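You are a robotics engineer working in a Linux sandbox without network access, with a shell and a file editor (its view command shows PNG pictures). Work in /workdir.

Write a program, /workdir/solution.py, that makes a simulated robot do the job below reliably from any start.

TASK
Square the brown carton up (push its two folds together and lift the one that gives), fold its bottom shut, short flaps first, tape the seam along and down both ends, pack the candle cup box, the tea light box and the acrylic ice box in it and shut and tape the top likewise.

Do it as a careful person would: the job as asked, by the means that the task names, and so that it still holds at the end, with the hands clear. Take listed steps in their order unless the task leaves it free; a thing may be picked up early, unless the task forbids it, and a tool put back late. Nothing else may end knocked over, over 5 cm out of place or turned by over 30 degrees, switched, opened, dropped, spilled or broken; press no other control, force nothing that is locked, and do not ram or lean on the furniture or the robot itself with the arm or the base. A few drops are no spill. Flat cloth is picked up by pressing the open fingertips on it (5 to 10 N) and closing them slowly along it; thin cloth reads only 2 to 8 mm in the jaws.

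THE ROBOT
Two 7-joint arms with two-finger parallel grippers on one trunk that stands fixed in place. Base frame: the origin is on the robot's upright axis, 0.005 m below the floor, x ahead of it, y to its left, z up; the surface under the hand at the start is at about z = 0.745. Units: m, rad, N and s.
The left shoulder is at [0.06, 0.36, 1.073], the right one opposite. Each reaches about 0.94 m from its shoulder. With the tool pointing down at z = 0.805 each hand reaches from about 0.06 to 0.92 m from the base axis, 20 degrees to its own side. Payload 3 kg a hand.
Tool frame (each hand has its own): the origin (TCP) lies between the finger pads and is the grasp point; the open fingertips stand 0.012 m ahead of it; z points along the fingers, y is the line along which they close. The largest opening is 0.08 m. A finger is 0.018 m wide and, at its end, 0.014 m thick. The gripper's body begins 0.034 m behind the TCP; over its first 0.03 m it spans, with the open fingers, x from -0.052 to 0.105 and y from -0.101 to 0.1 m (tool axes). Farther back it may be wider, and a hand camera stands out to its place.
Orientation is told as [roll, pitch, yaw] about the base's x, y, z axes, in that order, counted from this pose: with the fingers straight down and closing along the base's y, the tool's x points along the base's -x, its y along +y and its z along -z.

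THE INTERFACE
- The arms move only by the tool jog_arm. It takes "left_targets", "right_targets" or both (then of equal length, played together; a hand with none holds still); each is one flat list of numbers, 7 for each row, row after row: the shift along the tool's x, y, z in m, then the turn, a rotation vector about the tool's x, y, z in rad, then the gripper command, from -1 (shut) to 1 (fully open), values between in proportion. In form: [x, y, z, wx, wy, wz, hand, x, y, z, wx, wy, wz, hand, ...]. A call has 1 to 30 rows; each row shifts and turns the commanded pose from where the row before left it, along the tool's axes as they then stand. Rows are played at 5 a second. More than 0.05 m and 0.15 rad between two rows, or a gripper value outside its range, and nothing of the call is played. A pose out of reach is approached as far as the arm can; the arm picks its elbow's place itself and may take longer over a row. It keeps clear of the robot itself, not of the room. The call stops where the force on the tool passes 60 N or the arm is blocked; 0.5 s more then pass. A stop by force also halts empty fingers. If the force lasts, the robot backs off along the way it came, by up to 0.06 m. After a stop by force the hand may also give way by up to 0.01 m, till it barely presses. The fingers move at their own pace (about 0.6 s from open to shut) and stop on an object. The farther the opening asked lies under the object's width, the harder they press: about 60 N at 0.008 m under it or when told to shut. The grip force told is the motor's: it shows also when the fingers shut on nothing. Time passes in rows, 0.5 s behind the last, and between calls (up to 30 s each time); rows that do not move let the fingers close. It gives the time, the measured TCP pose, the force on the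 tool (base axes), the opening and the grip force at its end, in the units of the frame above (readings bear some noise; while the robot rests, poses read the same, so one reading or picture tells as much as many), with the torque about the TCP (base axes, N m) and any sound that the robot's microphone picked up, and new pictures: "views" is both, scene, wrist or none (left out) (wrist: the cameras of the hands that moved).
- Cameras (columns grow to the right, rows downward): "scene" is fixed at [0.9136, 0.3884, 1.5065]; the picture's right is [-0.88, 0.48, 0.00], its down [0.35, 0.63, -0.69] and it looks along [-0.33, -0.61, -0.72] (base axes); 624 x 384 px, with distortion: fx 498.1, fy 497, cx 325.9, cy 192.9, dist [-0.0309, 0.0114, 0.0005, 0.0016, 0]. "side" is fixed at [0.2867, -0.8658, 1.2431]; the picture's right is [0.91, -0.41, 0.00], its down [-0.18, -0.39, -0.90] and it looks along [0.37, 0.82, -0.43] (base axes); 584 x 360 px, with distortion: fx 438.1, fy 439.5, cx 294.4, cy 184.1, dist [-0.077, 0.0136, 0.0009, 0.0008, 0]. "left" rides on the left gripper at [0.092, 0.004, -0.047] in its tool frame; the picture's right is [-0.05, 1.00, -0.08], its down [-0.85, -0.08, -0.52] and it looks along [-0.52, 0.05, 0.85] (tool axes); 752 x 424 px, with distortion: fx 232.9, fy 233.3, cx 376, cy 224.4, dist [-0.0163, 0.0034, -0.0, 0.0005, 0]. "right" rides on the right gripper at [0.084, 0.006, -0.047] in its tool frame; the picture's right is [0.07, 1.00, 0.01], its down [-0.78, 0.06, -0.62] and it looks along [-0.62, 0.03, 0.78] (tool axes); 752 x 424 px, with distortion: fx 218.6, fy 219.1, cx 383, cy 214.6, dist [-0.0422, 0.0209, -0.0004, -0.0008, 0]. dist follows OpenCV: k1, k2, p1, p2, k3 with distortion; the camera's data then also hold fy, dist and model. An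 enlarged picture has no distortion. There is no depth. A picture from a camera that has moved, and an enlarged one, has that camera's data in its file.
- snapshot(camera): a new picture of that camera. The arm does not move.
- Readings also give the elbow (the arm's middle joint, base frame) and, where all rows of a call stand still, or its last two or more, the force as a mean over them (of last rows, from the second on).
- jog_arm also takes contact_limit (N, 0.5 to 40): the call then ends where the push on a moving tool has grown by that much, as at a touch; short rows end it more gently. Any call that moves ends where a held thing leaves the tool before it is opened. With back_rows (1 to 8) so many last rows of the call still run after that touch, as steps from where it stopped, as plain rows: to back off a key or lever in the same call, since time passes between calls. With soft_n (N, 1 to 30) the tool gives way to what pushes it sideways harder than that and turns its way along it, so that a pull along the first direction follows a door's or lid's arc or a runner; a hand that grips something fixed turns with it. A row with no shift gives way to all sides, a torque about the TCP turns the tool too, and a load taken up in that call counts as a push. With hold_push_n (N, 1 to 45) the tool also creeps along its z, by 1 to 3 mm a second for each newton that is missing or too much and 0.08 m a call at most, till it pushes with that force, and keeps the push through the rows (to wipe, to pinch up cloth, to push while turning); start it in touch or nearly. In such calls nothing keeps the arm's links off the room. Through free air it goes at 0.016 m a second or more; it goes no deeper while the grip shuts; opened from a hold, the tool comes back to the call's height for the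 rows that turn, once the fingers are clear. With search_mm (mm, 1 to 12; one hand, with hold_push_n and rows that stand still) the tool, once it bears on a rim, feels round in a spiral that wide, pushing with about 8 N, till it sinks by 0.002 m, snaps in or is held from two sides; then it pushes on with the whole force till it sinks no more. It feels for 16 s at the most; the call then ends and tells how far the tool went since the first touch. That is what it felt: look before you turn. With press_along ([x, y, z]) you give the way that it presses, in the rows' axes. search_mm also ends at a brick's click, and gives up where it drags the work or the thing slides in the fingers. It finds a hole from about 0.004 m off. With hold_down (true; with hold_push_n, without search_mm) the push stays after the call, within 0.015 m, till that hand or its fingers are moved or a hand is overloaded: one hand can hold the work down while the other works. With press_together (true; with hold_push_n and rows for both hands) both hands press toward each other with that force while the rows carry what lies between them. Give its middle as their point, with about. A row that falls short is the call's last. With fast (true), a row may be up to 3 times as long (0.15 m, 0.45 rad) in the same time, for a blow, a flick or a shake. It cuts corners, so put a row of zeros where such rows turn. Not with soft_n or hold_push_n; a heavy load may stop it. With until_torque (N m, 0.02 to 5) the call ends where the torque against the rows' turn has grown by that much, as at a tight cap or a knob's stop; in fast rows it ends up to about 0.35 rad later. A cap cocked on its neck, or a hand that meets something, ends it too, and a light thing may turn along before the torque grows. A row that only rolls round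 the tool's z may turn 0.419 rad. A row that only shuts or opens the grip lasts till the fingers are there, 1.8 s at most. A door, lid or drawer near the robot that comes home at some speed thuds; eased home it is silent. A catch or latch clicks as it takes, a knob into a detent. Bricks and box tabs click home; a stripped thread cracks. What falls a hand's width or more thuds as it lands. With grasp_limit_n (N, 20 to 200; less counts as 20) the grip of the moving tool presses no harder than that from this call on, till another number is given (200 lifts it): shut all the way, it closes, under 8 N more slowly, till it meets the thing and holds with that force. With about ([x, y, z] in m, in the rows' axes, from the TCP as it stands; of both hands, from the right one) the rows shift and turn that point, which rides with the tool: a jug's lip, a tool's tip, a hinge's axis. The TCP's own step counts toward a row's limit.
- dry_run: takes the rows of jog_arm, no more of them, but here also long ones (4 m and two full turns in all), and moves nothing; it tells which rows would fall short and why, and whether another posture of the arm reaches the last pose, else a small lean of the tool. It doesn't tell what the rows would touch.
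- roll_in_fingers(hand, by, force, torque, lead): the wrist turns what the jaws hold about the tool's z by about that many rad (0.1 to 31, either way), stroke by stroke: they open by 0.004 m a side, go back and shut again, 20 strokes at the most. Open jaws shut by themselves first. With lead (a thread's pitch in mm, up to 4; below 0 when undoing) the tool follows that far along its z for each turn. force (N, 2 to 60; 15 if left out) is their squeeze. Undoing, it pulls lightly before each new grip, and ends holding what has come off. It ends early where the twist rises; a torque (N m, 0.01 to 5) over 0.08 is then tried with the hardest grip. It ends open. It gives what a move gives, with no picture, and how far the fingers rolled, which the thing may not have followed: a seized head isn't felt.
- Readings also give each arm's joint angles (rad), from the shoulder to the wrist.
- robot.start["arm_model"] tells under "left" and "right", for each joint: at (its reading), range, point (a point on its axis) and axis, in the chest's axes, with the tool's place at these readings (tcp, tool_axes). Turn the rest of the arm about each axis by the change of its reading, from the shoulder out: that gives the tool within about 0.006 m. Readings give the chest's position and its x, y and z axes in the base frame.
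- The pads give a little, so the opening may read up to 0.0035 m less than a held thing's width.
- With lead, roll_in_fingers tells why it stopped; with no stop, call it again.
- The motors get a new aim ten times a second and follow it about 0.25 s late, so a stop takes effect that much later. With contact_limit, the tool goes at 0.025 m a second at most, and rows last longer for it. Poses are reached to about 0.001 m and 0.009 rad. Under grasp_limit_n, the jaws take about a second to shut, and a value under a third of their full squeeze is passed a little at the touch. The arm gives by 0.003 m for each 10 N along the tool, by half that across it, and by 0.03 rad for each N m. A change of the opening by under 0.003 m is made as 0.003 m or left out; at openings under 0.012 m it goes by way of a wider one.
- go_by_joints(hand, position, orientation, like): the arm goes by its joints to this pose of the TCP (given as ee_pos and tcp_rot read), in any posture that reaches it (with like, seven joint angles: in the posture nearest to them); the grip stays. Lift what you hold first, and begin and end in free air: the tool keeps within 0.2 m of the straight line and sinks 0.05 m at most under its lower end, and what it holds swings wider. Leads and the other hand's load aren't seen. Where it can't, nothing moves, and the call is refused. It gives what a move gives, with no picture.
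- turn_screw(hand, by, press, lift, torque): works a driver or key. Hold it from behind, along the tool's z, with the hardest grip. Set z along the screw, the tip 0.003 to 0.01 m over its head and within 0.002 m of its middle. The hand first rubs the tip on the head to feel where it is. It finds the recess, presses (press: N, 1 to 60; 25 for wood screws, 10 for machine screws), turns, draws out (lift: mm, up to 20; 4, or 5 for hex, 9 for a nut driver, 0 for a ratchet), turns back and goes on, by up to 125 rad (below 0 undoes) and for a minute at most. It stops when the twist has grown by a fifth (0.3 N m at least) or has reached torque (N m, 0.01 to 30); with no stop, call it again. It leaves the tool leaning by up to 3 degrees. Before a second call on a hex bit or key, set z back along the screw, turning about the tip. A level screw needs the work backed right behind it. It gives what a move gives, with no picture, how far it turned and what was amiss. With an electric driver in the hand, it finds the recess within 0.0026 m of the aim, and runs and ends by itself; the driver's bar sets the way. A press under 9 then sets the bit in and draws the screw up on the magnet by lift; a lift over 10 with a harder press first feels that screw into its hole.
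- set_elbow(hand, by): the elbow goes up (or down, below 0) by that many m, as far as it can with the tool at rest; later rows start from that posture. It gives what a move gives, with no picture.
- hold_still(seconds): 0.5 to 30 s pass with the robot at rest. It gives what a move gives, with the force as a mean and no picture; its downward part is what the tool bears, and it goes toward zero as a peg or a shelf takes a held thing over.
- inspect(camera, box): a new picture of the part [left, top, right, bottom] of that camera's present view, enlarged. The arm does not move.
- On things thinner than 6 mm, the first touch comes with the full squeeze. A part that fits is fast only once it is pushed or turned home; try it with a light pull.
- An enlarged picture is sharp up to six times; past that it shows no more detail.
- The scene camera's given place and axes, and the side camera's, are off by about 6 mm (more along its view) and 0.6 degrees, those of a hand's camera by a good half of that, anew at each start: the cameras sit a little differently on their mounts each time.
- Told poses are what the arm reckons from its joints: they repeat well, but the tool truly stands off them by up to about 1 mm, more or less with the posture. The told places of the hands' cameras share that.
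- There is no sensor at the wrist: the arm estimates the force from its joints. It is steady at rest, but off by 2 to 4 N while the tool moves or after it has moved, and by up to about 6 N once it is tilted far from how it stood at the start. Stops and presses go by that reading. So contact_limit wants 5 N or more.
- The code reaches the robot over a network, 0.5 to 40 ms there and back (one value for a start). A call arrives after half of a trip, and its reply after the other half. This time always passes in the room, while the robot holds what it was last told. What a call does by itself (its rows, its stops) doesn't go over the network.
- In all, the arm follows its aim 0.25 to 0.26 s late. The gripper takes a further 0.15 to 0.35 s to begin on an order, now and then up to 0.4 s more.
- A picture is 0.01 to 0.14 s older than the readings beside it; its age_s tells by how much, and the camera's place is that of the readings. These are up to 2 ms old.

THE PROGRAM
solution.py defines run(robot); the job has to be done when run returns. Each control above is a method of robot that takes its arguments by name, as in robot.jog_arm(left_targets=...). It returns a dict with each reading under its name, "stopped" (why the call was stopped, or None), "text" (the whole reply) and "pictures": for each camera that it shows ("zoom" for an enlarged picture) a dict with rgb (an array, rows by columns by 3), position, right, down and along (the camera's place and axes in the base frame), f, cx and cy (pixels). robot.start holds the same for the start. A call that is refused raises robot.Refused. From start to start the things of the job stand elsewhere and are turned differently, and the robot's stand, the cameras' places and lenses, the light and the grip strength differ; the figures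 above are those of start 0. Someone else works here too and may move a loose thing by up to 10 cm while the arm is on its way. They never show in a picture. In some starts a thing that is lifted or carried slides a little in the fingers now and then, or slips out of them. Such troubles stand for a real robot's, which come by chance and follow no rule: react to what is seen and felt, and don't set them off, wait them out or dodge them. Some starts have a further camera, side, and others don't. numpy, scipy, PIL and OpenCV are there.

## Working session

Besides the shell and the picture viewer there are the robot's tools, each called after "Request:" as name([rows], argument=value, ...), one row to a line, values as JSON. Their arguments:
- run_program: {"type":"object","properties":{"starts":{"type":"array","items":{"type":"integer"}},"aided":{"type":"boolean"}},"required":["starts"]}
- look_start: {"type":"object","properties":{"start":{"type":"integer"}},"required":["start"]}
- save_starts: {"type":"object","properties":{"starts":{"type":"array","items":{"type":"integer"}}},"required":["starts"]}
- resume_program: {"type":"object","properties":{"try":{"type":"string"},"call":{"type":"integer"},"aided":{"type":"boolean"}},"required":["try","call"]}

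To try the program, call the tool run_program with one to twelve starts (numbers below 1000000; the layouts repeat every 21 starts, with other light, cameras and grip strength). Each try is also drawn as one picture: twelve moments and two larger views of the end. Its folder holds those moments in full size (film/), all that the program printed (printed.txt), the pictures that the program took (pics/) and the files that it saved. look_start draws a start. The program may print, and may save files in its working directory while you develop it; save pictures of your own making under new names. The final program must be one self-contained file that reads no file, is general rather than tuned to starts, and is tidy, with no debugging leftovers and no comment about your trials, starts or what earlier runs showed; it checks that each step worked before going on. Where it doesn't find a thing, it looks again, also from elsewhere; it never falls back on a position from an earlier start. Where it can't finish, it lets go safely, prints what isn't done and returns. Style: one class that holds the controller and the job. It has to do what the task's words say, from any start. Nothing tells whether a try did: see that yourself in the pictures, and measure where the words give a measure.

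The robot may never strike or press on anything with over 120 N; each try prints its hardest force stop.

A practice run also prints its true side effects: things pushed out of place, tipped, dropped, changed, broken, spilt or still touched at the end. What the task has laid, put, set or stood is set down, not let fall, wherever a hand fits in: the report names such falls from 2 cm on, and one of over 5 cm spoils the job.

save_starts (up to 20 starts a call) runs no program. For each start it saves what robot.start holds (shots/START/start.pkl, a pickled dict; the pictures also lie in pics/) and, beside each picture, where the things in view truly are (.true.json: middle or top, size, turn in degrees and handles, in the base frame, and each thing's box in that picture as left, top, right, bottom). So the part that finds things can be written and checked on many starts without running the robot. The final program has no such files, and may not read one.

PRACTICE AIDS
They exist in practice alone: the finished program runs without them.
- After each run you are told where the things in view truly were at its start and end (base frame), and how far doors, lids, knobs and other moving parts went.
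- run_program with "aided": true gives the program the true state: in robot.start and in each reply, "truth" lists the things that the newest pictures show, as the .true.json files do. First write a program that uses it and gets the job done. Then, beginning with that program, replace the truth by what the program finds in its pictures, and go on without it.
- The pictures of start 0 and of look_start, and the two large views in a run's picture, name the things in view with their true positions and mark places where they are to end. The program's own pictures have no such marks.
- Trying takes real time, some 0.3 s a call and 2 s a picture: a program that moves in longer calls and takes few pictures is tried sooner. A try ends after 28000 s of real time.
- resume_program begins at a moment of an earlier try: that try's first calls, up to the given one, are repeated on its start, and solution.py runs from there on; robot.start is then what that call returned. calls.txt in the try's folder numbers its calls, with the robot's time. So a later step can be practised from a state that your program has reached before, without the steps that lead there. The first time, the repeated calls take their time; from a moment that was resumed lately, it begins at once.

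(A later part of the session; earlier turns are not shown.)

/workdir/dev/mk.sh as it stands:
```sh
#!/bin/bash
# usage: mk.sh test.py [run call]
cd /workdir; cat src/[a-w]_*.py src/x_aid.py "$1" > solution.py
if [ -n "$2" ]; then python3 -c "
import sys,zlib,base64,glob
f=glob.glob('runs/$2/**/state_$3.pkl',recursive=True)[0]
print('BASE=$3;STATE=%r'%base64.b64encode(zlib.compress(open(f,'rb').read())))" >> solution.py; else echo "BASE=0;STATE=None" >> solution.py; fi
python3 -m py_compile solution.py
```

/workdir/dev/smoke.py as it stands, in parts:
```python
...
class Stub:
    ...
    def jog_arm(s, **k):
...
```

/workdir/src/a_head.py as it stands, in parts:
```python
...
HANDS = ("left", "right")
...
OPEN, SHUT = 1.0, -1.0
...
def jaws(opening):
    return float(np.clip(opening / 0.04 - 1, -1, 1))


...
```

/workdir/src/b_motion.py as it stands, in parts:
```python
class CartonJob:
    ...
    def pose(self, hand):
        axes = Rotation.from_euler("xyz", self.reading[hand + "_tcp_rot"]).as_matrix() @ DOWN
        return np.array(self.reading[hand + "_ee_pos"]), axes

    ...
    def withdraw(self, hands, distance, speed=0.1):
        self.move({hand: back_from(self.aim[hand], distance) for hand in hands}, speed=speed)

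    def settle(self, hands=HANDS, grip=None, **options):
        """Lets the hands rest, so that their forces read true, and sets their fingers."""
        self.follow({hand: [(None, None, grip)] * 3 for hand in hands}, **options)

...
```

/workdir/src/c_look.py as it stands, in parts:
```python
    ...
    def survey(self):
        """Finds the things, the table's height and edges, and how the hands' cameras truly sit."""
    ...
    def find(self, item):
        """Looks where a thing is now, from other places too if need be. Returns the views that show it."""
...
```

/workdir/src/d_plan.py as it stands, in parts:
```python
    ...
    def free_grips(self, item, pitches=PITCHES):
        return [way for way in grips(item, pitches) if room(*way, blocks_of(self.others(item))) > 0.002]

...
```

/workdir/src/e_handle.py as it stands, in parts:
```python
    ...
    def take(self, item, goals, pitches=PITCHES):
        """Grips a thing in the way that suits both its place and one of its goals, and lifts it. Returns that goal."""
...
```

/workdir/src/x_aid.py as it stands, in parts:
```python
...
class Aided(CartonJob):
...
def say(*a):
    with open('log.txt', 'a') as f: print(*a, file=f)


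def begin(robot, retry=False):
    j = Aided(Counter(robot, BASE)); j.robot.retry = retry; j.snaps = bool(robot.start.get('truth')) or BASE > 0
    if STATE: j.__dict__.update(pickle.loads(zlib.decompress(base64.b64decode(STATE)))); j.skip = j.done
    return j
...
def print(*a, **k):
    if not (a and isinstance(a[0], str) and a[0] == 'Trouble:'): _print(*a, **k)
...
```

Request:
run_program(starts=[76,50])

```text
start 76: the program ran to its end; ended at 438 s after 252 calls; force stops 0; side effects: order cups broken; order lights broken; order ice broken; picture: runs/105_start76/film.png
truly, at the start (base frame, m): brown carton middle [0.564, -0.093, 0.742], turned -14.0 degrees; candle cup box middle [0.702, 0.075, 0.762], turned 83.0 degrees; brown carton inside top [0.553, -0.136, 0.812], turned -14.0 degrees; tea light box middle [0.631, 0.121, 0.76], turned -104.0 degrees; acrylic ice box middle [0.487, 0.17, 0.761], turned 55.0 degrees; red tape gun middle [0.541, -0.353, 0.77], turned 57.0 degrees; brown carton left bottom flap middle [0.518, -0.165, 0.749], turned to 0.0 degrees (shut 90.0, open 0.0); brown carton front bottom flap middle [0.543, -0.175, 0.742], turned to 0.0 degrees (shut 90.0, open 0.0); brown carton left wall middle [0.537, -0.086, 0.749], turned to 2.0 degrees (shut 90.0, open 0.0); brown carton back bottom flap middle [0.674, -0.208, 0.751], turned to 0.0 degrees (shut 90.0, open 0.0); brown carton left top flap middle [0.557, -0.007, 0.749], turned to 0.0 degrees (shut 90.0, open 0.0); brown carton right bottom flap middle [0.702, -0.211, 0.745], turned to -0.0 degrees (shut 90.0, open 0.0); brown carton back wall middle [0.695, -0.126, 0.751], turned to 178.0 degrees (shut 90.0, open 0.0); brown carton front top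 flap middle [0.585, -0.01, 0.742], turned to 0.0 degrees (shut 90.0, open 0.0); brown carton back top flap middle [0.716, -0.043, 0.751], turned to 0.0 degrees (shut 90.0, open 0.0)
truly, at the end (base frame, m): brown carton middle [0.564, -0.093, 0.742], turned -14.0 degrees; candle cup box middle [0.701, 0.076, 0.762], turned 83.0 degrees; brown carton inside top [0.553, -0.136, 0.812], turned -14.0 degrees; tea light box middle [0.631, 0.121, 0.76], turned -104.0 degrees; acrylic ice box middle [0.489, 0.172, 0.761], turned 55.0 degrees; brown carton left top flap middle [0.557, -0.007, 0.749], turned to 0.0 degrees (shut 90.0, open 0.0); brown carton front top flap middle [0.585, -0.01, 0.742], turned to 0.0 degrees (shut 90.0, open 0.0); brown carton left wall middle [0.537, -0.086, 0.749], turned to 2.0 degrees (shut 90.0, open 0.0); brown carton back top flap middle [0.716, -0.043, 0.751], turned to 0.0 degrees (shut 90.0, open 0.0); brown carton left bottom flap middle [0.518, -0.165, 0.749], turned to 0.0 degrees (shut 90.0, open 0.0); brown carton front bottom flap middle [0.543, -0.175, 0.742], turned to 0.0 degrees (shut 90.0, open 0.0); brown carton back wall middle [0.695, -0.126, 0.751], turned to 178.0 degrees (shut 90.0, open 0.0); brown carton back bottom flap middle [0.674, -0.208, 0.751], turned to 0.0 degrees (shut 90.0, open 0.0); brown carton right bottom flap middle [0.702, -0.211, 0.745], turned to -0.0 degrees (shut 90.0, open 0.0)
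truly, parts that move: brown carton left bottom flap turns from 90 (shut) to 0 (open) degrees: 0 at the start, 0 to 0 on the way, 0 at the end; brown carton front bottom flap turns from 90 (shut) to 0 (open) degrees: 0 at the start, 0 to 0 on the way, 0 at the end; brown carton left wall turns from 90 (shut) to 0 (open) degrees: 2 at the start, 2 to 2 on the way, 2 at the end; brown carton back bottom flap turns from 90 (shut) to 0 (open) degrees: 0 at the start, 0 to 0 on the way, 0 at the end; brown carton left top flap turns from 90 (shut) to 0 (open) degrees: 0 at the start, 0 to 0 on the way, 0 at the end; brown carton right bottom flap turns from 90 (shut) to 0 (open) degrees: -0 at the start, -0 to -0 on the way, -0 at the end; brown carton back wall turns from 90 (shut) to 0 (open) degrees: 178 at the start, 178 to 178 on the way, 178 at the end; brown carton front top flap turns from 90 (shut) to 0 (open) degrees: 0 at the start, 0 to 0 on the way, 0 at the end

start 50: the program ran to its end; ended at 391 s after 212 calls; force stops 0; side effects: order cups broken; order lights broken; order ice broken; picture: runs/105_start50/film.png
truly, at the start (base frame, m): brown carton middle [0.636, -0.215, 0.737], turned -44.0 degrees; candle cup box middle [0.482, -0.029, 0.756], turned -85.0 degrees; brown carton inside top [0.605, -0.247, 0.806], turned -44.0 degrees; tea light box middle [0.668, 0.028, 0.754], turned 157.0 degrees; acrylic ice box middle [0.658, 0.187, 0.755], turned -68.0 degrees; brown carton left bottom flap middle [0.56, -0.254, 0.743], turned to 0.0 degrees (shut 90.0, open 0.0); brown carton front bottom flap middle [0.577, -0.276, 0.737], turned to 0.0 degrees (shut 90.0, open 0.0); brown carton left wall middle [0.616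, -0.196, 0.743], turned to 2.0 degrees (shut 90.0, open 0.0); brown carton left top flap middle [0.673, -0.137, 0.743], turned to 0.0 degrees (shut 90.0, open 0.0); brown carton back bottom flap middle [0.674, -0.37, 0.745], turned to 0.0 degrees (shut 90.0, open 0.0); brown carton front top flap middle [0.695, -0.154, 0.737], turned to 0.0 degrees (shut 90.0, open 0.0); brown carton right bottom flap middle [0.697, -0.386, 0.739], turned to -0.0 degrees (shut 90.0, open 0.0); brown carton back wall middle [0.733, -0.309, 0.745], turned to 178.0 degrees (shut 90.0, open 0.0)
truly, at the end (base frame, m): brown carton middle [0.636, -0.215, 0.737], turned -44.0 degrees; candle cup box middle [0.482, -0.029, 0.756], turned -85.0 degrees; brown carton inside top [0.605, -0.247, 0.806], turned -44.0 degrees; tea light box middle [0.669, 0.029, 0.754], turned 157.0 degrees; acrylic ice box middle [0.658, 0.187, 0.755], turned -68.0 degrees; leaflet middle [0.952, 0.088, 0.867], turned -39.0 degrees; brown carton left top flap middle [0.673, -0.137, 0.743], turned to 0.0 degrees (shut 90.0, open 0.0); brown carton front top flap middle [0.695, -0.154, 0.737], turned to 0.0 degrees (shut 90.0, open 0.0); brown carton left wall middle [0.616, -0.196, 0.743], turned to 2.0 degrees (shut 90.0, open 0.0)
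truly, parts that move: brown carton left bottom flap turns from 90 (shut) to 0 (open) degrees: 0 at the start, 0 to 0 on the way, 0 at the end; brown carton front bottom flap turns from 90 (shut) to 0 (open) degrees: 0 at the start, 0 to 0 on the way, 0 at the end; brown carton left wall turns from 90 (shut) to 0 (open) degrees: 2 at the start, 2 to 2 on the way, 2 at the end; brown carton left top flap turns from 90 (shut) to 0 (open) degrees: 0 at the start, 0 to 0 on the way, 0 at the end; brown carton back bottom flap turns from 90 (shut) to 0 (open) degrees: 0 at the start, 0 to 0 on the way, 0 at the end; brown carton front top flap turns from 90 (shut) to 0 (open) degrees: 0 at the start, 0 to 0 on the way, 0 at the end; brown carton right bottom flap turns from 90 (shut) to 0 (open) degrees: -0 at the start, -0 to -0 on the way, -0 at the end; brown carton back wall turns from 90 (shut) to 0 (open) degrees: 178 at the start, 178 to 178 on the way, 178 at the end
```

```bash
cd /workdir && for r in runs/105_*; do echo "## $r"; grep '^T ' $r/log.txt | cut -c1-200; done
```

```text
## runs/105_start50
T candle cup box right
T free 80 5.0:5.1,5.1 4.8:5.1,5.1 4.6:5.1,5.1 4.4:4.1,4.1 4.2:4.1,4.1 4.0:4.1,4.1 3.8:4.1,4.1 3.6:4.1,4.1 3.4:3.1,3.1 3.2:3.1,3.1
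T free 64.0 5.0:5.1,5.1 4.8:5.1,5.1 4.6:5.1,5.1 4.4:4.1,4.1 4.2:4.1,4.1 4.0:4.1,4.1 3.8:4.1,4.1 3.6:4.1,4.1 3.4:3.1,3.1 3.2:3.1,3.1
T -0.30: 0.0/0,0.0/0 0.0/0,0.0/0 0.0/0,0.0/0 0.0/0,0.0/0
T -0.50: -0.7/1,-0.7/1 -0.3/1,-0.3/0 0.0/0,0.0/1 -1.3/5,-1.3/5
T -0.70: -1.3/5,-1.3/5 -1.3/5,-1.3/5 -1.3/5,-1.3/5 -1.3/5,-1.3/5
T -0.85: -1.3/6,-1.3/6 -1.3/6,-1.3/5 -1.3/5,-1.3/5 -1.3/5,-1.3/6
T -1.00: -0.7/2,-0.7/2 -1.3/6,-1.3/5 -0.7/2,-0.7/2 -1.3/5,-1.3/6
T -1.30: -0.7/2,-0.7/2 -1.3/0C,-1.3/0
T tea light box right
T -0.30: -0.2/0,-0.2/1 0.2/0,0.2/1 0.2/0,0.2/0 0.2/0,0.2/0
T -0.50: -0.5/2,-0.5/2 -0.2/0,-0.2/1 -0.9/0C,-0.9/0
T acrylic ice box left
T -0.30: 0.0/1,0.0/1 0.0/0,0.0/0 0.0/0,0.0/0 0.0/0,0.0/0
T -0.50: -0.4/1,-0.4/2 -1.0/7,-1.0/7 -0.4/2,-0.4/2 -0.4/0C,-0.4/0
## runs/105_start76
T candle cup box left
T free 80 5.0:5.0,5.0 4.8:5.0,5.0 4.6:5.0,5.0 4.4:4.0,4.0 4.2:4.0,4.0 4.0:4.0,4.0 3.8:4.0,4.0 3.6:4.0,4.0 3.4:3.0,3.0 3.2:3.0,3.0
T free 64.0 5.0:5.0,5.0 4.8:5.0,5.0 4.6:5.0,5.0 4.4:4.0,4.0 4.2:4.0,4.0 4.0:4.0,4.0 3.8:4.0,4.0 3.6:4.0,4.0 3.4:3.0,3.0 3.2:3.0,3.0
T -0.30: 0.1/0,0.1/0 0.1/0,0.1/0 0.1/0,0.1/0 0.1/0,0.1/0
T -0.50: -0.3/2,-0.2/3 0.0/0,0.0/0 0.0/1,0.0/0 0.0/0,0.0/0
T -0.70: -0.3/2,-0.2/3 -0.4/3,-0.5/3 -1.5/5,-1.5/5 -1.5/6,-1.5/6
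T -0.85: -1.5/6,-1.5/6 -1.5/5,-1.5/6 -1.5/6,-1.5/5 -1.5/6,-1.5/6
T -1.00: -0.8/2,-0.8/2 -1.6/6,-1.6/5 -1.6/6,-1.6/6 -1.5/6,-1.5/5
T -1.30: -0.8/2,-0.8/2 -1.6/6,-1.6/6 -0.8/2,-0.8/3 -1.5/6,-1.5/6
T -1.60: -8.3/12C,-2.0/0
T tea light box left
T -0.30: 0.0/0,0.0/0 0.1/0,0.1/0 0.1/0,0.1/0 0.1/0,0.1/0
T -0.50: -0.5/1,-0.5/2 0.0/2,0.0/2 0.0/0,0.0/0 -0.6/0C,-0.6/0
T acrylic ice box right
T -0.30: 0.0/0,0.0/1 0.2/0,0.2/0 -0.9/7,-0.9/7 0.0/0,0.0/0
T -0.50: -0.3/2,-0.3/2 -0.1/0,-0.1/1 -1.0/7,-1.0/7 -0.4/2,-0.3/2
T -0.70: -1.0/7,-1.0/7 -0.4/2,-0.4/3 -1.0/7,-1.0/7 -0.4/2,-0.4/3
T -0.85: -1.0/8,-1.0/7 -0.4/2,-0.4/2 -0.5/3,-0.5/4 -1.0/7,-1.0/7
T -1.00: -1.0/7,-1.0/7 -0.9/0C,-0.9/0
```

```bash
cd /workdir && cat > tmp/t.py <<'EOF'

def run(robot):
    s = begin(robot); s.skip = 0; s.survey(); rng = np.random.default_rng(1)
    def g(h, w, n, **k):
        return robot.jog_arm(**{h + '_targets': [0, 0, 0, 0, 0, 0, jaws(w / 1000)] * n}, **k)
    def close_on(self, h, item):
        w = item.size[1] * 1000; out = []
        rd = lambda o: '%.1f/%.0f' % (o[h + '_finger_gap'] * 1000 - w, o[h + '_finger_force']) + 'C' * ('crack' in o['text'])
        for a in (5, 5, 5, 6, 6, 7, 8, 10):
            g(h, min(80, w + rng.uniform(12, 20)), 3); out.append('%.0f:' % a + rd(g(h, w - a, 3)) + ',' + rd(g(h, w - a, 30)))
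            if 'C' in out[-1]: break
        say('T', item.name[:3], h[0], *out)
        raise RuntimeError
    Aided.close_on = close_on
    for b in s.boxes:
        if not s.free_grips(b): continue
        for attempt in range(2):
            try: s.find(b); s.take(b, [b])
            except RuntimeError as e:
                s.aim = {h: s.pose(h) for h in HANDS}; s.settle(HANDS, jaws(0.068)); s.withdraw(HANDS, 0.04); s.settle(HANDS, OPEN)
                if not str(e): break
    say('T full', *[g(h, 0, 6)[h + '_finger_force'] for h in HANDS])
EOF
dev/mk.sh tmp/t.py
```

```text
(no output)
```

Request:
run_program(starts=[76,50,78,22])

```text
start 76: the program ran to its end; ended at 177 s after 59 calls; force stops 0; side effects: order cups broken; order lights broken; order ice broken; picture: runs/106_start76/film.png
truly, at the start (base frame, m): brown carton middle [0.564, -0.093, 0.742], turned -14.0 degrees; candle cup box middle [0.702, 0.075, 0.762], turned 83.0 degrees; brown carton inside top [0.553, -0.136, 0.812], turned -14.0 degrees; tea light box middle [0.631, 0.121, 0.76], turned -104.0 degrees; acrylic ice box middle [0.487, 0.17, 0.761], turned 55.0 degrees; red tape gun middle [0.541, -0.353, 0.77], turned 57.0 degrees; brown carton left bottom flap middle [0.518, -0.165, 0.749], turned to 0.0 degrees (shut 90.0, open 0.0); brown carton front bottom flap middle [0.543, -0.175, 0.742], turned to 0.0 degrees (shut 90.0, open 0.0); brown carton left wall middle [0.537, -0.086, 0.749], turned to 2.0 degrees (shut 90.0, open 0.0); brown carton back bottom flap middle [0.674, -0.208, 0.751], turned to 0.0 degrees (shut 90.0, open 0.0); brown carton left top flap middle [0.557, -0.007, 0.749], turned to 0.0 degrees (shut 90.0, open 0.0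); brown carton right bottom flap middle [0.702, -0.211, 0.745], turned to -0.0 degrees (shut 90.0, open 0.0); brown carton back wall middle [0.695, -0.126, 0.751], turned to 178.0 degrees (shut 90.0, open 0.0); brown carton front top flap middle [0.585, -0.01, 0.742], turned to 0.0 degrees (shut 90.0, open 0.0); brown carton back top flap middle [0.716, -0.043, 0.751], turned to 0.0 degrees (shut 90.0, open 0.0)
truly, at the end (base frame, m): brown carton middle [0.564, -0.093, 0.742], turned -14.0 degrees; candle cup box middle [0.701, 0.075, 0.762], turned 83.0 degrees; brown carton inside top [0.553, -0.136, 0.812], turned -14.0 degrees; tea light box middle [0.631, 0.121, 0.76], turned -104.0 degrees; acrylic ice box middle [0.488, 0.171, 0.761], turned 55.0 degrees; brown carton left top flap middle [0.557, -0.007, 0.749], turned to 0.0 degrees (shut 90.0, open 0.0); brown carton front top flap middle [0.585, -0.01, 0.742], turned to 0.0 degrees (shut 90.0, open 0.0); brown carton left wall middle [0.537, -0.086, 0.749], turned to 2.0 degrees (shut 90.0, open 0.0); brown carton back top flap middle [0.716, -0.043, 0.751], turned to 0.0 degrees (shut 90.0, open 0.0); brown carton left bottom flap middle [0.518, -0.165, 0.749], turned to 0.0 degrees (shut 90.0, open 0.0); brown carton front bottom flap middle [0.543, -0.175, 0.742], turned to 0.0 degrees (shut 90.0, open 0.0); brown carton back wall middle [0.695, -0.126, 0.751], turned to 178.0 degrees (shut 90.0, open 0.0); brown carton back bottom flap middle [0.674, -0.208, 0.751], turned to 0.0 degrees (shut 90.0, open 0.0); brown carton right bottom flap middle [0.702, -0.211, 0.745], turned to -0.0 degrees (shut 90.0, open 0.0)
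truly, parts that move: brown carton left bottom flap turns from 90 (shut) to 0 (open) degrees: 0 at the start, 0 to 0 on the way, 0 at the end; brown carton front bottom flap turns from 90 (shut) to 0 (open) degrees: 0 at the start, 0 to 0 on the way, 0 at the end; brown carton left wall turns from 90 (shut) to 0 (open) degrees: 2 at the start, 2 to 2 on the way, 2 at the end; brown carton back bottom flap turns from 90 (shut) to 0 (open) degrees: 0 at the start, 0 to 0 on the way, 0 at the end; brown carton left top flap turns from 90 (shut) to 0 (open) degrees: 0 at the start, 0 to 0 on the way, 0 at the end; brown carton right bottom flap turns from 90 (shut) to 0 (open) degrees: -0 at the start, -0 to -0 on the way, -0 at the end; brown carton back wall turns from 90 (shut) to 0 (open) degrees: 178 at the start, 178 to 178 on the way, 178 at the end; brown carton front top flap turns from 90 (shut) to 0 (open) degrees: 0 at the start, 0 to 0 on the way, 0 at the end

start 50: the program ran to its end; ended at 253 s after 84 calls; force stops 0; side effects: order cups broken; order lights broken; order ice broken; picture: runs/106_start50/film.png
truly, at the start (base frame, m): brown carton middle [0.636, -0.215, 0.737], turned -44.0 degrees; candle cup box middle [0.482, -0.029, 0.756], turned -85.0 degrees; brown carton inside top [0.605, -0.247, 0.806], turned -44.0 degrees; tea light box middle [0.668, 0.028, 0.754], turned 157.0 degrees; acrylic ice box middle [0.658, 0.187, 0.755], turned -68.0 degrees; brown carton left bottom flap middle [0.56, -0.254, 0.743], turned to 0.0 degrees (shut 90.0, open 0.0); brown carton front bottom flap middle [0.577, -0.276, 0.737], turned to 0.0 degrees (shut 90.0, open 0.0); brown carton left wall middle [0.616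, -0.196, 0.743], turned to 2.0 degrees (shut 90.0, open 0.0); brown carton left top flap middle [0.673, -0.137, 0.743], turned to 0.0 degrees (shut 90.0, open 0.0); brown carton back bottom flap middle [0.674, -0.37, 0.745], turned to 0.0 degrees (shut 90.0, open 0.0); brown carton front top flap middle [0.695, -0.154, 0.737], turned to 0.0 degrees (shut 90.0, open 0.0); brown carton right bottom flap middle [0.697, -0.386, 0.739], turned to -0.0 degrees (shut 90.0, open 0.0); brown carton back wall middle [0.733, -0.309, 0.745], turned to 178.0 degrees (shut 90.0, open 0.0)
truly, at the end (base frame, m): brown carton middle [0.636, -0.215, 0.737], turned -44.0 degrees; candle cup box middle [0.538, -0.06, 0.756], turned -85.0 degrees; brown carton inside top [0.605, -0.247, 0.806], turned -44.0 degrees; tea light box middle [0.669, 0.028, 0.754], turned 156.0 degrees; acrylic ice box middle [0.659, 0.188, 0.755], turned -68.0 degrees; leaflet middle [0.952, 0.088, 0.867], turned -39.0 degrees; brown carton left top flap middle [0.673, -0.137, 0.743], turned to 0.0 degrees (shut 90.0, open 0.0); brown carton front top flap middle [0.695, -0.154, 0.737], turned to 0.0 degrees (shut 90.0, open 0.0); brown carton left wall middle [0.616, -0.196, 0.743], turned to 2.0 degrees (shut 90.0, open 0.0)
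truly, parts that move: brown carton left bottom flap turns from 90 (shut) to 0 (open) degrees: 0 at the start, 0 to 0 on the way, 0 at the end; brown carton front bottom flap turns from 90 (shut) to 0 (open) degrees: 0 at the start, 0 to 0 on the way, 0 at the end; brown carton left wall turns from 90 (shut) to 0 (open) degrees: 2 at the start, 2 to 2 on the way, 2 at the end; brown carton left top flap turns from 90 (shut) to 0 (open) degrees: 0 at the start, 0 to 0 on the way, 0 at the end; brown carton back bottom flap turns from 90 (shut) to 0 (open) degrees: 0 at the start, 0 to 0 on the way, 0 at the end; brown carton front top flap turns from 90 (shut) to 0 (open) degrees: 0 at the start, 0 to 0 on the way, 0 at the end; brown carton right bottom flap turns from 90 (shut) to 0 (open) degrees: -0 at the start, -0 to -0 on the way, -0 at the end; brown carton back wall turns from 90 (shut) to 0 (open) degrees: 178 at the start, 178 to 178 on the way, 178 at the end

start 78: the program ran to its end; ended at 327 s after 109 calls; force stops 0; side effects: order cups broken; order lights broken; order ice broken; picture: runs/106_start78/film.png
truly, at the start (base frame, m): brown carton middle [0.671, -0.304, 0.746], turned -30.0 degrees; candle cup box middle [0.533, -0.148, 0.765], turned 15.0 degrees; brown carton inside top [0.649, -0.342, 0.815], turned -30.0 degrees; tea light box middle [0.604, 0.04, 0.763], turned -58.0 degrees; acrylic ice box middle [0.772, -0.041, 0.764], turned 49.0 degrees; brown carton left bottom flap middle [0.607, -0.36, 0.752], turned to 0.0 degrees (shut 90.0, open 0.0); brown carton front bottom flap middle [0.629, -0.377, 0.746], turned to 0.0 degrees (shut 90.0, open 0.0); brown carton left wall middle [0.647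, -0.29, 0.752], turned to 2.0 degrees (shut 90.0, open 0.0); brown carton left top flap middle [0.688, -0.22, 0.752], turned to 0.0 degrees (shut 90.0, open 0.0); brown carton front top flap middle [0.714, -0.23, 0.746], turned to 0.0 degrees (shut 90.0, open 0.0)
truly, at the end (base frame, m): brown carton middle [0.671, -0.304, 0.746], turned -30.0 degrees; candle cup box middle [0.533, -0.148, 0.765], turned 15.0 degrees; brown carton inside top [0.649, -0.342, 0.815], turned -30.0 degrees; tea light box middle [0.604, 0.041, 0.763], turned -58.0 degrees; acrylic ice box middle [0.745, -0.09, 0.764], turned 50.0 degrees; brown carton left top flap middle [0.688, -0.22, 0.752], turned to 0.0 degrees (shut 90.0, open 0.0); brown carton front top flap middle [0.714, -0.23, 0.746], turned to 0.0 degrees (shut 90.0, open 0.0); brown carton left wall middle [0.647, -0.29, 0.752], turned to 2.0 degrees (shut 90.0, open 0.0); brown carton back top flap middle [0.831, -0.298, 0.755], turned to 0.0 degrees (shut 90.0, open 0.0); brown carton back wall middle [0.788, -0.371, 0.755], turned to 178.0 degrees (shut 90.0, open 0.0); leaflet middle [0.999, 0.024, 0.877], turned -52.0 degrees; brown carton left bottom flap middle [0.607, -0.36, 0.752], turned to 0.0 degrees (shut 90.0, open 0.0); brown carton front bottom flap middle [0.629, -0.377, 0.746], turned to 0.0 degrees (shut 90.0, open 0.0); brown carton back bottom flap middle [0.746, -0.445, 0.755], turned to 0.0 degrees (shut 90.0, open 0.0); brown carton right bottom flap middle [0.771, -0.455, 0.748], turned to -0.0 degrees (shut 90.0, open 0.0); door middle [0.687, 0.851, 1.003], turned to 0.0 degrees (shut 0.0, open 100.0)
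truly, parts that move: brown carton left bottom flap turns from 90 (shut) to 0 (open) degrees: 0 at the start, 0 to 0 on the way, 0 at the end; brown carton front bottom flap turns from 90 (shut) to 0 (open) degrees: 0 at the start, 0 to 0 on the way, 0 at the end; brown carton left wall turns from 90 (shut) to 0 (open) degrees: 2 at the start, 2 to 2 on the way, 2 at the end; brown carton left top flap turns from 90 (shut) to 0 (open) degrees: 0 at the start, 0 to 0 on the way, 0 at the end; brown carton front top flap turns from 90 (shut) to 0 (open) degrees: 0 at the start, 0 to 0 on the way, 0 at the end; brown carton back wall turns from 90 (shut) to 0 (open) degrees: 178 at the start, 178 to 178 on the way, 178 at the end; brown carton back top flap turns from 90 (shut) to 0 (open) degrees: 0 at the start, 0 to 0 on the way, 0 at the end; brown carton back bottom flap turns from 90 (shut) to 0 (open) degrees: 0 at the start, 0 to 0 on the way, 0 at the end

start 22: the program ran to its end; ended at 352 s after 113 calls; force stops 0; side effects: none; picture: runs/106_start22/film.png
truly, at the start (base frame, m): brown carton middle [0.579, -0.194, 0.749], turned -60.0 degrees; candle cup box middle [0.466, -0.067, 0.769], turned 30.0 degrees; brown carton inside top [0.54, -0.216, 0.819], turned -60.0 degrees; tea light box middle [0.59, 0.057, 0.767], turned 138.0 degrees; acrylic ice box middle [0.683, -0.035, 0.768], turned 132.0 degrees; brown carton back bottom flap middle [0.574, -0.353, 0.758], turned to 0.0 degrees (shut 90.0, open 0.0); brown carton front bottom flap middle [0.505, -0.237, 0.749], turned to 0.0 degrees (shut 90.0, open 0.0); brown carton left bottom flap middle [0.495, -0.211, 0.756], turned to 0.0 degrees (shut 90.0, open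 0.0); brown carton right bottom flap middle [0.591, -0.375, 0.752], turned to -0.0 degrees (shut 90.0, open 0.0); brown carton back wall middle [0.647, -0.31, 0.758], turned to 178.0 degrees (shut 90.0, open 0.0); brown carton left wall middle [0.565, -0.17, 0.756], turned to 2.0 degrees (shut 90.0, open 0.0); brown carton right wall middle [0.661, -0.334, 0.752], turned to 2.0 degrees (shut 90.0, open 0.0); brown carton back top flap middle [0.72, -0.267, 0.758], turned to 0.0 degrees (shut 90.0, open 0.0); brown carton left top flap middle [0.635, -0.129, 0.756], turned to 0.0 degrees (shut 90.0, open 0.0); brown carton front top flap middle [0.652, -0.151, 0.749], turned to 0.0 degrees (shut 90.0, open 0.0); brown carton right top flap middle [0.731, -0.293, 0.752], turned to -0.0 degrees (shut 90.0, open 0.0)
truly, at the end (base frame, m): brown carton middle [0.579, -0.194, 0.749], turned -60.0 degrees; candle cup box middle [0.466, -0.067, 0.769], turned 31.0 degrees; brown carton inside top [0.54, -0.216, 0.819], turned -60.0 degrees; tea light box middle [0.59, 0.057, 0.767], turned 138.0 degrees; acrylic ice box middle [0.683, -0.035, 0.768], turned 132.0 degrees; brown carton left top flap middle [0.635, -0.129, 0.756], turned to 0.0 degrees (shut 90.0, open 0.0); brown carton front top flap middle [0.652, -0.151, 0.749], turned to 0.0 degrees (shut 90.0, open 0.0); brown carton left wall middle [0.565, -0.17, 0.756], turned to 2.0 degrees (shut 90.0, open 0.0); brown carton back top flap middle [0.72, -0.267, 0.758], turned to 0.0 degrees (shut 90.0, open 0.0); brown carton left bottom flap middle [0.495, -0.211, 0.756], turned to 0.0 degrees (shut 90.0, open 0.0); brown carton right top flap middle [0.731, -0.293, 0.752], turned to -0.0 degrees (shut 90.0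, open 0.0); brown carton front bottom flap middle [0.505, -0.237, 0.749], turned to 0.0 degrees (shut 90.0, open 0.0); brown carton back wall middle [0.647, -0.31, 0.758], turned to 178.0 degrees (shut 90.0, open 0.0); brown carton right wall middle [0.661, -0.334, 0.752], turned to 2.0 degrees (shut 90.0, open 0.0); leaflet middle [1.029, -0.005, 0.88], turned -53.0 degrees; brown carton back bottom flap middle [0.574, -0.353, 0.758], turned to 0.0 degrees (shut 90.0, open 0.0)
truly, parts that move: brown carton back bottom flap turns from 90 (shut) to 0 (open) degrees: 0 at the start, 0 to 0 on the way, 0 at the end; brown carton front bottom flap turns from 90 (shut) to 0 (open) degrees: 0 at the start, 0 to 0 on the way, 0 at the end; brown carton left bottom flap turns from 90 (shut) to 0 (open) degrees: 0 at the start, 0 to 0 on the way, 0 at the end; brown carton right bottom flap turns from 90 (shut) to 0 (open) degrees: -0 at the start, -0 to -0 on the way, -0 at the end; brown carton back wall turns from 90 (shut) to 0 (open) degrees: 178 at the start, 178 to 178 on the way, 178 at the end; brown carton left wall turns from 90 (shut) to 0 (open) degrees: 2 at the start, 2 to 2 on the way, 2 at the end; brown carton right wall turns from 90 (shut) to 0 (open) degrees: 2 at the start, 2 to 2 on the way, 2 at the end; brown carton back top flap turns from 90 (shut) to 0 (open) degrees: 0 at the start, 0 to 0 on the way, 0 at the end
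```

```bash
cd /workdir && for r in runs/106_*; do echo "## $r"; grep '^T ' $r/log.txt | cut -c1-200; done
```

```text
## runs/106_start22
T can r 5:-0.8/37,-0.8/37 5:-0.8/37,-0.8/37 5:-0.8/37,-0.8/37 6:-0.8/38,-0.8/37 6:-0.8/38,-0.8/38 7:-1.2/49,-1.2/49 8:-1.2/62,-1.2/62 10:-1.2/58,-1.2/58
T tea r 5:-0.8/37,-0.8/38 5:-0.8/38,-0.8/37 5:-0.8/37,-0.8/37 6:-0.8/38,-0.8/38 6:-0.8/38,-0.8/38 7:-1.2/50,-1.2/50 8:-1.2/62,-1.2/62 10:-1.2/58,-1.2/58
T acr r 5:-0.8/37,-0.8/38 5:-0.8/37,-0.8/38 5:-0.8/38,-0.8/37 6:-0.8/38,-0.8/37 6:-0.8/38,-0.8/37 7:-1.0/56,-1.0/56 8:-1.0/62,-1.0/63 10:-1.0/58,-1.0/58
T full 48.3 49.6
## runs/106_start50
T can r 5:-10.2/13C,-4.7/0
T tea r 5:-3.6/7,-3.6/7 5:-3.9/6,-3.9/7 5:-3.6/4,-3.6/4 6:-4.3/7C,-4.3/6
T acr l 5:-3.4/9,-3.4/9 5:-3.1/7,-3.1/6 5:-3.4/9,-3.4/9 6:-3.8/11,-3.8/11 6:-3.8/9,-3.8/9 7:-4.8/12C,-4.8/12
T full 24.2 24.5
## runs/106_start76
T can l 5:-11.0/13C,-5.3/0
T tea l 5:-10.9/14C,-5.1/0
T acr r 5:-3.7/8,-3.7/9 5:-3.8/9,-3.8/9 5:-3.8/9,-3.8/9 6:-4.4/11C,-4.4/11
T full 28.0 28.0
## runs/106_start78
T can r 5:-2.9/15,-2.9/15 5:-3.2/15,-3.2/15 5:-3.0/12,-3.0/12 6:-4.5/16,-4.5/17 6:-4.2/12,-4.2/13 7:-4.6/17C,-4.6/17
T tea r 5:-2.8/16,-2.8/15 5:-3.1/15,-3.0/16 5:-3.2/16,-3.2/16 6:-3.6/16,-3.6/17 6:-3.7/16,-3.7/16 7:-4.8/18C,-4.8/18
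T acr r 5:-1.0/29,-1.2/29 5:-1.2/29,-1.2/29 5:-1.2/29,-1.2/29 6:-1.9/31,-1.9/32 6:-2.0/34,-2.0/34 7:-2.4/32,-2.4/32 8:-3.4/34,-3.4/34 10:-5.5/35C,-5.6/35
T full 43.0 40.6
```

```bash
cd /workdir && cat > solution.py <<'EOF'
import numpy as np
def run(robot):
    def g(w, n=2, **k):
        o = robot.jog_arm(left_targets=[0, 0, 0, 0, 0, 0, w / 40 - 1] * n, **k); return o['left_finger_gap'] * 1000
    for base in (52.0, 52.4):
        out = []
        for c in np.arange(0.3, 3.7, 0.25):
            g(64); a = g(base); out.append('%.2f:%.1f,%.1f,%.1f' % (base - c - 52, a - 52, g(base - c) - 52, g(base - c, 5) - 52))
        print(base, *out)
    out = []
    for c in np.arange(0.3, 3.7, 0.5):
        g(64); a = g(52); out.append('%.2f:%.1f,%.1f' % (c, g(52 + c) - 52, g(52 + c, 5) - 52))
    print('up', *out)
    g(64); g(58); print('ramp', *['%.1f:%.1f' % (w, g(w)) for w in np.arange(57.6, 50, -0.4)])
    for step in (0.2, 0.5):
        out = []
        for end in np.arange(54, 50, -0.5):
            g(64); g(58); o = robot.jog_arm(left_targets=[x for w in np.r_[np.arange(58, end, -step)[-27:], end, end] for x in (0, 0, 0, 0, 0, 0, w / 40 - 1)])
            out.append('%.1f:%.1f' % (end, o['left_finger_gap'] * 1000))
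        print('rows', step, *out)
    print('limit', *['%.1f:%.1f' % (w, (g(64, grasp_limit_n=20), g(w, 5))[1]) for w in np.arange(54, 50, -0.3)])
EOF
```

```text
(no output)
```

Request:
run_program(starts=[76])

```text
start 76: the program ran to its end; ended at 355 s after 238 calls; force stops 0; side effects: none; picture: runs/107_start76/film.png
truly, at the start (base frame, m): brown carton middle [0.564, -0.093, 0.742], turned -14.0 degrees; candle cup box middle [0.702, 0.075, 0.762], turned 83.0 degrees; brown carton inside top [0.553, -0.136, 0.812], turned -14.0 degrees; tea light box middle [0.631, 0.121, 0.76], turned -104.0 degrees; acrylic ice box middle [0.487, 0.17, 0.761], turned 55.0 degrees; red tape gun middle [0.541, -0.353, 0.77], turned 57.0 degrees; brown carton left bottom flap middle [0.518, -0.165, 0.749], turned to 0.0 degrees (shut 90.0, open 0.0); brown carton front bottom flap middle [0.543, -0.175, 0.742], turned to 0.0 degrees (shut 90.0, open 0.0); brown carton left wall middle [0.537, -0.086, 0.749], turned to 2.0 degrees (shut 90.0, open 0.0); brown carton back bottom flap middle [0.674, -0.208, 0.751], turned to 0.0 degrees (shut 90.0, open 0.0); brown carton left top flap middle [0.557, -0.007, 0.749], turned to 0.0 degrees (shut 90.0, open 0.0); brown carton right bottom flap middle [0.702, -0.211, 0.745], turned to -0.0 degrees (shut 90.0, open 0.0); brown carton back wall middle [0.695, -0.126, 0.751], turned to 178.0 degrees (shut 90.0, open 0.0); brown carton front top flap middle [0.585, -0.01, 0.742], turned to 0.0 degrees (shut 90.0, open 0.0); brown carton back top flap middle [0.716, -0.043, 0.751], turned to 0.0 degrees (shut 90.0, open 0.0)
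truly, at the end (base frame, m): brown carton middle [0.564, -0.093, 0.742], turned -14.0 degrees; candle cup box middle [0.702, 0.075, 0.762], turned 83.0 degrees; brown carton inside top [0.553, -0.136, 0.812], turned -14.0 degrees; tea light box middle [0.631, 0.121, 0.76], turned -104.0 degrees; acrylic ice box middle [0.487, 0.17, 0.761], turned 55.0 degrees; red tape gun middle [0.541, -0.353, 0.77], turned 57.0 degrees; brown carton left bottom flap middle [0.518, -0.165, 0.749], turned to 0.0 degrees (shut 90.0, open 0.0); brown carton front bottom flap middle [0.543, -0.175, 0.742], turned to 0.0 degrees (shut 90.0, open 0.0); brown carton left wall middle [0.537, -0.086, 0.749], turned to 2.0 degrees (shut 90.0, open 0.0); brown carton back bottom flap middle [0.674, -0.208, 0.751], turned to 0.0 degrees (shut 90.0, open 0.0); brown carton left top flap middle [0.557, -0.007, 0.749], turned to 0.0 degrees (shut 90.0, open 0.0); brown carton right bottom flap middle [0.702, -0.211, 0.745], turned to -0.0 degrees (shut 90.0, open 0.0); brown carton back wall middle [0.695, -0.126, 0.751], turned to 178.0 degrees (shut 90.0, open 0.0); brown carton front top flap middle [0.585, -0.01, 0.742], turned to 0.0 degrees (shut 90.0, open 0.0); brown carton back top flap middle [0.716, -0.043, 0.751], turned to 0.0 degrees (shut 90.0, open 0.0)
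truly, parts that move: brown carton left bottom flap turns from 90 (shut) to 0 (open) degrees: 0 at the start, 0 to 0 on the way, 0 at the end; brown carton front bottom flap turns from 90 (shut) to 0 (open) degrees: 0 at the start, 0 to 0 on the way, 0 at the end; brown carton left wall turns from 90 (shut) to 0 (open) degrees: 2 at the start, 2 to 2 on the way, 2 at the end; brown carton back bottom flap turns from 90 (shut) to 0 (open) degrees: 0 at the start, 0 to 0 on the way, 0 at the end; brown carton left top flap turns from 90 (shut) to 0 (open) degrees: 0 at the start, 0 to 0 on the way, 0 at the end; brown carton right bottom flap turns from 90 (shut) to 0 (open) degrees: -0 at the start, -0 to -0 on the way, -0 at the end; brown carton back wall turns from 90 (shut) to 0 (open) degrees: 178 at the start, 178 to 178 on the way, 178 at the end; brown carton front top flap turns from 90 (shut) to 0 (open) degrees: 0 at the start, 0 to 0 on the way, 0 at the end
52.0 -0.30:0.0,0.0,0.0 -0.55:0.0,0.0,0.0 -0.80:0.0,0.0,0.0 -1.05:0.0,0.0,0.0 -1.30:0.0,0.0,0.0 -1.55:0.0,0.0,0.0 -1.80:0.0,0.0,0.0 -2.05:0.0,-3.0,-3.0 -2.30:0.0,-3.0,-3.0 -2.55:0.0,-3.0,-3.0 -2.80:0.0,-3.0,-3.0 -3.05:0.0,-3.0,-3.0 -3.30:0.0,-3.0,-3.0 -3.55:0.0,-4.0,-4.0
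52.4 0.10:0.0,0.0,0.0 -0.15:0.0,0.0,0.0 -0.40:0.0,0.0,0.0 -0.65:0.0,0.0,0.0 -0.90:0.0,0.0,0.0 -1.15:0.0,0.0,0.0 -1.40:0.0,0.0,0.0 -1.65:0.0,0.0,0.0 -1.90:0.0,-3.0,-3.0 -2.15:0.0,-3.0,-3.0 -2.40:0.0,-3.0,-3.0 -2.65:0.0,-3.0,-3.0 -2.90:0.0,-3.0,-3.0 -3.15:0.0,-3.0,-3.0
up 0.30:0.0,0.0 0.80:0.0,0.0 1.30:0.0,0.0 1.80:0.0,0.0 2.30:3.0,3.0 2.80:3.0,3.0 3.30:3.0,3.0
ramp 57.6:58.0 57.2:58.0 56.8:58.0 56.4:58.0 56.0:55.0 55.6:55.0 55.2:55.0 54.8:55.0 54.4:55.0 54.0:55.0 53.6:55.0 53.2:55.0 52.8:52.0 52.4:52.0 52.0:52.0 51.6:52.0 51.2:52.0 50.8:52.0 50.4:52.0 50.0:49.0
rows 0.2 54.0:55.0 53.5:55.0 53.0:52.0 52.5:52.0 52.0:52.0 51.5:52.0 51.0:52.0 50.5:52.0
rows 0.5 54.0:55.0 53.5:55.0 53.0:52.0 52.5:52.0 52.0:52.0 51.5:52.0 51.0:52.0 50.5:52.0
limit 54.0:54.0 53.7:54.0 53.4:53.0 53.1:53.0 52.8:54.2 52.5:54.2 52.2:51.3 51.9:51.3 51.6:51.4 51.3:51.4 51.0:51.5 50.7:50.5 50.4:50.5 50.1:50.5
```

```bash
cd /workdir && cat > tmp/t.py <<'EOF'

def run(robot):
    s = begin(robot); s.skip = 0; s.survey(); rng = np.random.default_rng(1)
    def g(h, *ws):
        return robot.jog_arm(**{h + '_targets': [x for w in ws for x in (0, 0, 0, 0, 0, 0, jaws(w / 1000))]})
    def close_on(self, h, item):
        w = item.size[1] * 1000; out = []
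        for name, pre, back in (('B', 2, 0), ('C', 1, 0.9), ('A', 1, 0), ('D', 0, 0.9)):
            R = []
            for k in range(14):
                g(h, *[w + rng.uniform(8, 12)] * 2); p = g(h, *[w + pre] * 4)[h + '_finger_gap'] * 1000
                o = g(h, p - 2.08, *[p - 2.08 + back] * 8)
                if 'crack' in o['text']: break
                R.append('%.1f/%.0f' % (o[h + '_finger_gap'] * 1000 - w, o[h + '_finger_force']))
            out.append('%s %d: %s |' % (name, len(R), ' '.join(sorted(set(R))[::max(1, len(set(R)) // 3)])))
            if len(R) < 14: out.append('CRACK'); break
        say('T', item.name[:3], h[0], *out)
        raise RuntimeError
    Aided.close_on = close_on
    for b in s.boxes:
        if not s.free_grips(b): continue
        for attempt in range(2):
            try: s.find(b); s.take(b, [b])
            except RuntimeError as e:
                s.aim = {h: s.pose(h) for h in HANDS}; s.settle(HANDS, jaws(0.068)); s.withdraw(HANDS, 0.04); s.settle(HANDS, OPEN)
                if not str(e): break
EOF
dev/mk.sh tmp/t.py
```

```text
(no output)
```

Request:
run_program(starts=[76,50])

```text
start 76: the program ran to its end; ended at 486 s after 258 calls; force stops 0; side effects: order cups broken; order lights broken; order ice broken; picture: runs/108_start76/film.png
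truly, at the start (base frame, m): brown carton middle [0.564, -0.093, 0.742], turned -14.0 degrees; candle cup box middle [0.702, 0.075, 0.762], turned 83.0 degrees; brown carton inside top [0.553, -0.136, 0.812], turned -14.0 degrees; tea light box middle [0.631, 0.121, 0.76], turned -104.0 degrees; acrylic ice box middle [0.487, 0.17, 0.761], turned 55.0 degrees; red tape gun middle [0.541, -0.353, 0.77], turned 57.0 degrees; brown carton left bottom flap middle [0.518, -0.165, 0.749], turned to 0.0 degrees (shut 90.0, open 0.0); brown carton front bottom flap middle [0.543, -0.175, 0.742], turned to 0.0 degrees (shut 90.0, open 0.0); brown carton left wall middle [0.537, -0.086, 0.749], turned to 2.0 degrees (shut 90.0, open 0.0); brown carton back bottom flap middle [0.674, -0.208, 0.751], turned to 0.0 degrees (shut 90.0, open 0.0); brown carton left top flap middle [0.557, -0.007, 0.749], turned to 0.0 degrees (shut 90.0, open 0.0); brown carton right bottom flap middle [0.702, -0.211, 0.745], turned to -0.0 degrees (shut 90.0, open 0.0); brown carton back wall middle [0.695, -0.126, 0.751], turned to 178.0 degrees (shut 90.0, open 0.0); brown carton front top flap middle [0.585, -0.01, 0.742], turned to 0.0 degrees (shut 90.0, open 0.0); brown carton back top flap middle [0.716, -0.043, 0.751], turned to 0.0 degrees (shut 90.0, open 0.0)
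truly, at the end (base frame, m): brown carton middle [0.564, -0.093, 0.742], turned -14.0 degrees; candle cup box middle [0.702, 0.075, 0.762], turned 83.0 degrees; brown carton inside top [0.553, -0.136, 0.812], turned -14.0 degrees; tea light box middle [0.632, 0.121, 0.76], turned -104.0 degrees; acrylic ice box middle [0.488, 0.172, 0.761], turned 55.0 degrees; brown carton left top flap middle [0.557, -0.007, 0.749], turned to 0.0 degrees (shut 90.0, open 0.0); brown carton front top flap middle [0.585, -0.01, 0.742], turned to 0.0 degrees (shut 90.0, open 0.0); brown carton left wall middle [0.537, -0.086, 0.749], turned to 2.0 degrees (shut 90.0, open 0.0); brown carton back top flap middle [0.716, -0.043, 0.751], turned to 0.0 degrees (shut 90.0, open 0.0); brown carton left bottom flap middle [0.518, -0.165, 0.749], turned to 0.0 degrees (shut 90.0, open 0.0); brown carton front bottom flap middle [0.543, -0.175, 0.742], turned to 0.0 degrees (shut 90.0, open 0.0); brown carton back wall middle [0.695, -0.126, 0.751], turned to 178.0 degrees (shut 90.0, open 0.0); brown carton back bottom flap middle [0.674, -0.208, 0.751], turned to 0.0 degrees (shut 90.0, open 0.0); brown carton right bottom flap middle [0.702, -0.211, 0.745], turned to -0.0 degrees (shut 90.0, open 0.0)
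truly, parts that move: brown carton left bottom flap turns from 90 (shut) to 0 (open) degrees: 0 at the start, 0 to 0 on the way, 0 at the end; brown carton front bottom flap turns from 90 (shut) to 0 (open) degrees: 0 at the start, 0 to 0 on the way, 0 at the end; brown carton left wall turns from 90 (shut) to 0 (open) degrees: 2 at the start, 2 to 2 on the way, 2 at the end; brown carton back bottom flap turns from 90 (shut) to 0 (open) degrees: 0 at the start, 0 to 0 on the way, 0 at the end; brown carton left top flap turns from 90 (shut) to 0 (open) degrees: 0 at the start, 0 to 0 on the way, 0 at the end; brown carton right bottom flap turns from 90 (shut) to 0 (open) degrees: -0 at the start, -0 to -0 on the way, -0 at the end; brown carton back wall turns from 90 (shut) to 0 (open) degrees: 178 at the start, 178 to 178 on the way, 178 at the end; brown carton front top flap turns from 90 (shut) to 0 (open) degrees: 0 at the start, 0 to 0 on the way, 0 at the end

start 50: the program ran to its end; ended at 716 s after 389 calls; force stops 0; side effects: order cups broken; order lights broken; order ice broken; picture: runs/108_start50/film.png
truly, at the start (base frame, m): brown carton middle [0.636, -0.215, 0.737], turned -44.0 degrees; candle cup box middle [0.482, -0.029, 0.756], turned -85.0 degrees; brown carton inside top [0.605, -0.247, 0.806], turned -44.0 degrees; tea light box middle [0.668, 0.028, 0.754], turned 157.0 degrees; acrylic ice box middle [0.658, 0.187, 0.755], turned -68.0 degrees; brown carton left bottom flap middle [0.56, -0.254, 0.743], turned to 0.0 degrees (shut 90.0, open 0.0); brown carton front bottom flap middle [0.577, -0.276, 0.737], turned to 0.0 degrees (shut 90.0, open 0.0); brown carton left wall middle [0.616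, -0.196, 0.743], turned to 2.0 degrees (shut 90.0, open 0.0); brown carton left top flap middle [0.673, -0.137, 0.743], turned to 0.0 degrees (shut 90.0, open 0.0); brown carton back bottom flap middle [0.674, -0.37, 0.745], turned to 0.0 degrees (shut 90.0, open 0.0); brown carton front top flap middle [0.695, -0.154, 0.737], turned to 0.0 degrees (shut 90.0, open 0.0); brown carton right bottom flap middle [0.697, -0.386, 0.739], turned to -0.0 degrees (shut 90.0, open 0.0); brown carton back wall middle [0.733, -0.309, 0.745], turned to 178.0 degrees (shut 90.0, open 0.0)
truly, at the end (base frame, m): brown carton middle [0.636, -0.215, 0.737], turned -44.0 degrees; candle cup box middle [0.481, -0.029, 0.756], turned -85.0 degrees; brown carton inside top [0.605, -0.247, 0.806], turned -44.0 degrees; tea light box middle [0.669, 0.029, 0.754], turned 157.0 degrees; acrylic ice box middle [0.659, 0.188, 0.755], turned -68.0 degrees; leaflet middle [0.952, 0.088, 0.867], turned -39.0 degrees; brown carton left top flap middle [0.673, -0.137, 0.743], turned to 0.0 degrees (shut 90.0, open 0.0); brown carton front top flap middle [0.695, -0.154, 0.737], turned to 0.0 degrees (shut 90.0, open 0.0); brown carton left wall middle [0.616, -0.196, 0.743], turned to 2.0 degrees (shut 90.0, open 0.0)
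truly, parts that move: brown carton left bottom flap turns from 90 (shut) to 0 (open) degrees: 0 at the start, 0 to 0 on the way, 0 at the end; brown carton front bottom flap turns from 90 (shut) to 0 (open) degrees: 0 at the start, 0 to 0 on the way, 0 at the end; brown carton left wall turns from 90 (shut) to 0 (open) degrees: 2 at the start, 2 to 2 on the way, 2 at the end; brown carton left top flap turns from 90 (shut) to 0 (open) degrees: 0 at the start, 0 to 0 on the way, 0 at the end; brown carton back bottom flap turns from 90 (shut) to 0 (open) degrees: 0 at the start, 0 to 0 on the way, 0 at the end; brown carton front top flap turns from 90 (shut) to 0 (open) degrees: 0 at the start, 0 to 0 on the way, 0 at the end; brown carton right bottom flap turns from 90 (shut) to 0 (open) degrees: -0 at the start, -0 to -0 on the way, -0 at the end; brown carton back wall turns from 90 (shut) to 0 (open) degrees: 178 at the start, 178 to 178 on the way, 178 at the end
```

```bash
cd /workdir && for r in runs/108_*; do echo "## $r"; grep '^T ' $r/log.txt | cut -c1-250; done
```

```text
## runs/108_start50
T can r B 14: -0.3/1 -0.7/1 -0.7/3 0.0/2 | C 14: -0.7/2 -1.0/3 -1.0/4 | A 14: -1.0/2 -1.0/3 -1.0/4 | D 2: -1.3/5 -1.3/6 | CRACK
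T tea r B 14: -0.2/1 -0.5/2 | C 14: -0.9/2 -0.9/3 -0.9/4 | A 14: -0.9/2 -0.9/3 | D 1: -2.2/7 | CRACK
T acr l B 14: -0.4/1 -0.4/2 -0.4/3 | C 12: -0.4/3 -0.7/3 -0.7/4 -0.7/5 | CRACK
## runs/108_start76
T can l B 14: -0.2/1 -0.5/1 -0.7/1 | C 0:  | CRACK
T tea l B 14: -0.1/4 -0.4/4 -0.6/3 0.0/2 | C 14: -0.9/3 -0.9/4 -1.0/3 -1.0/4 | A 14: -0.9/3 -0.9/4 -1.0/3 -1.0/4 | D 0:  | CRACK
T acr r B 14: -0.2/1 -0.4/2 -0.5/2 -0.5/4 | C 0:  | CRACK
```

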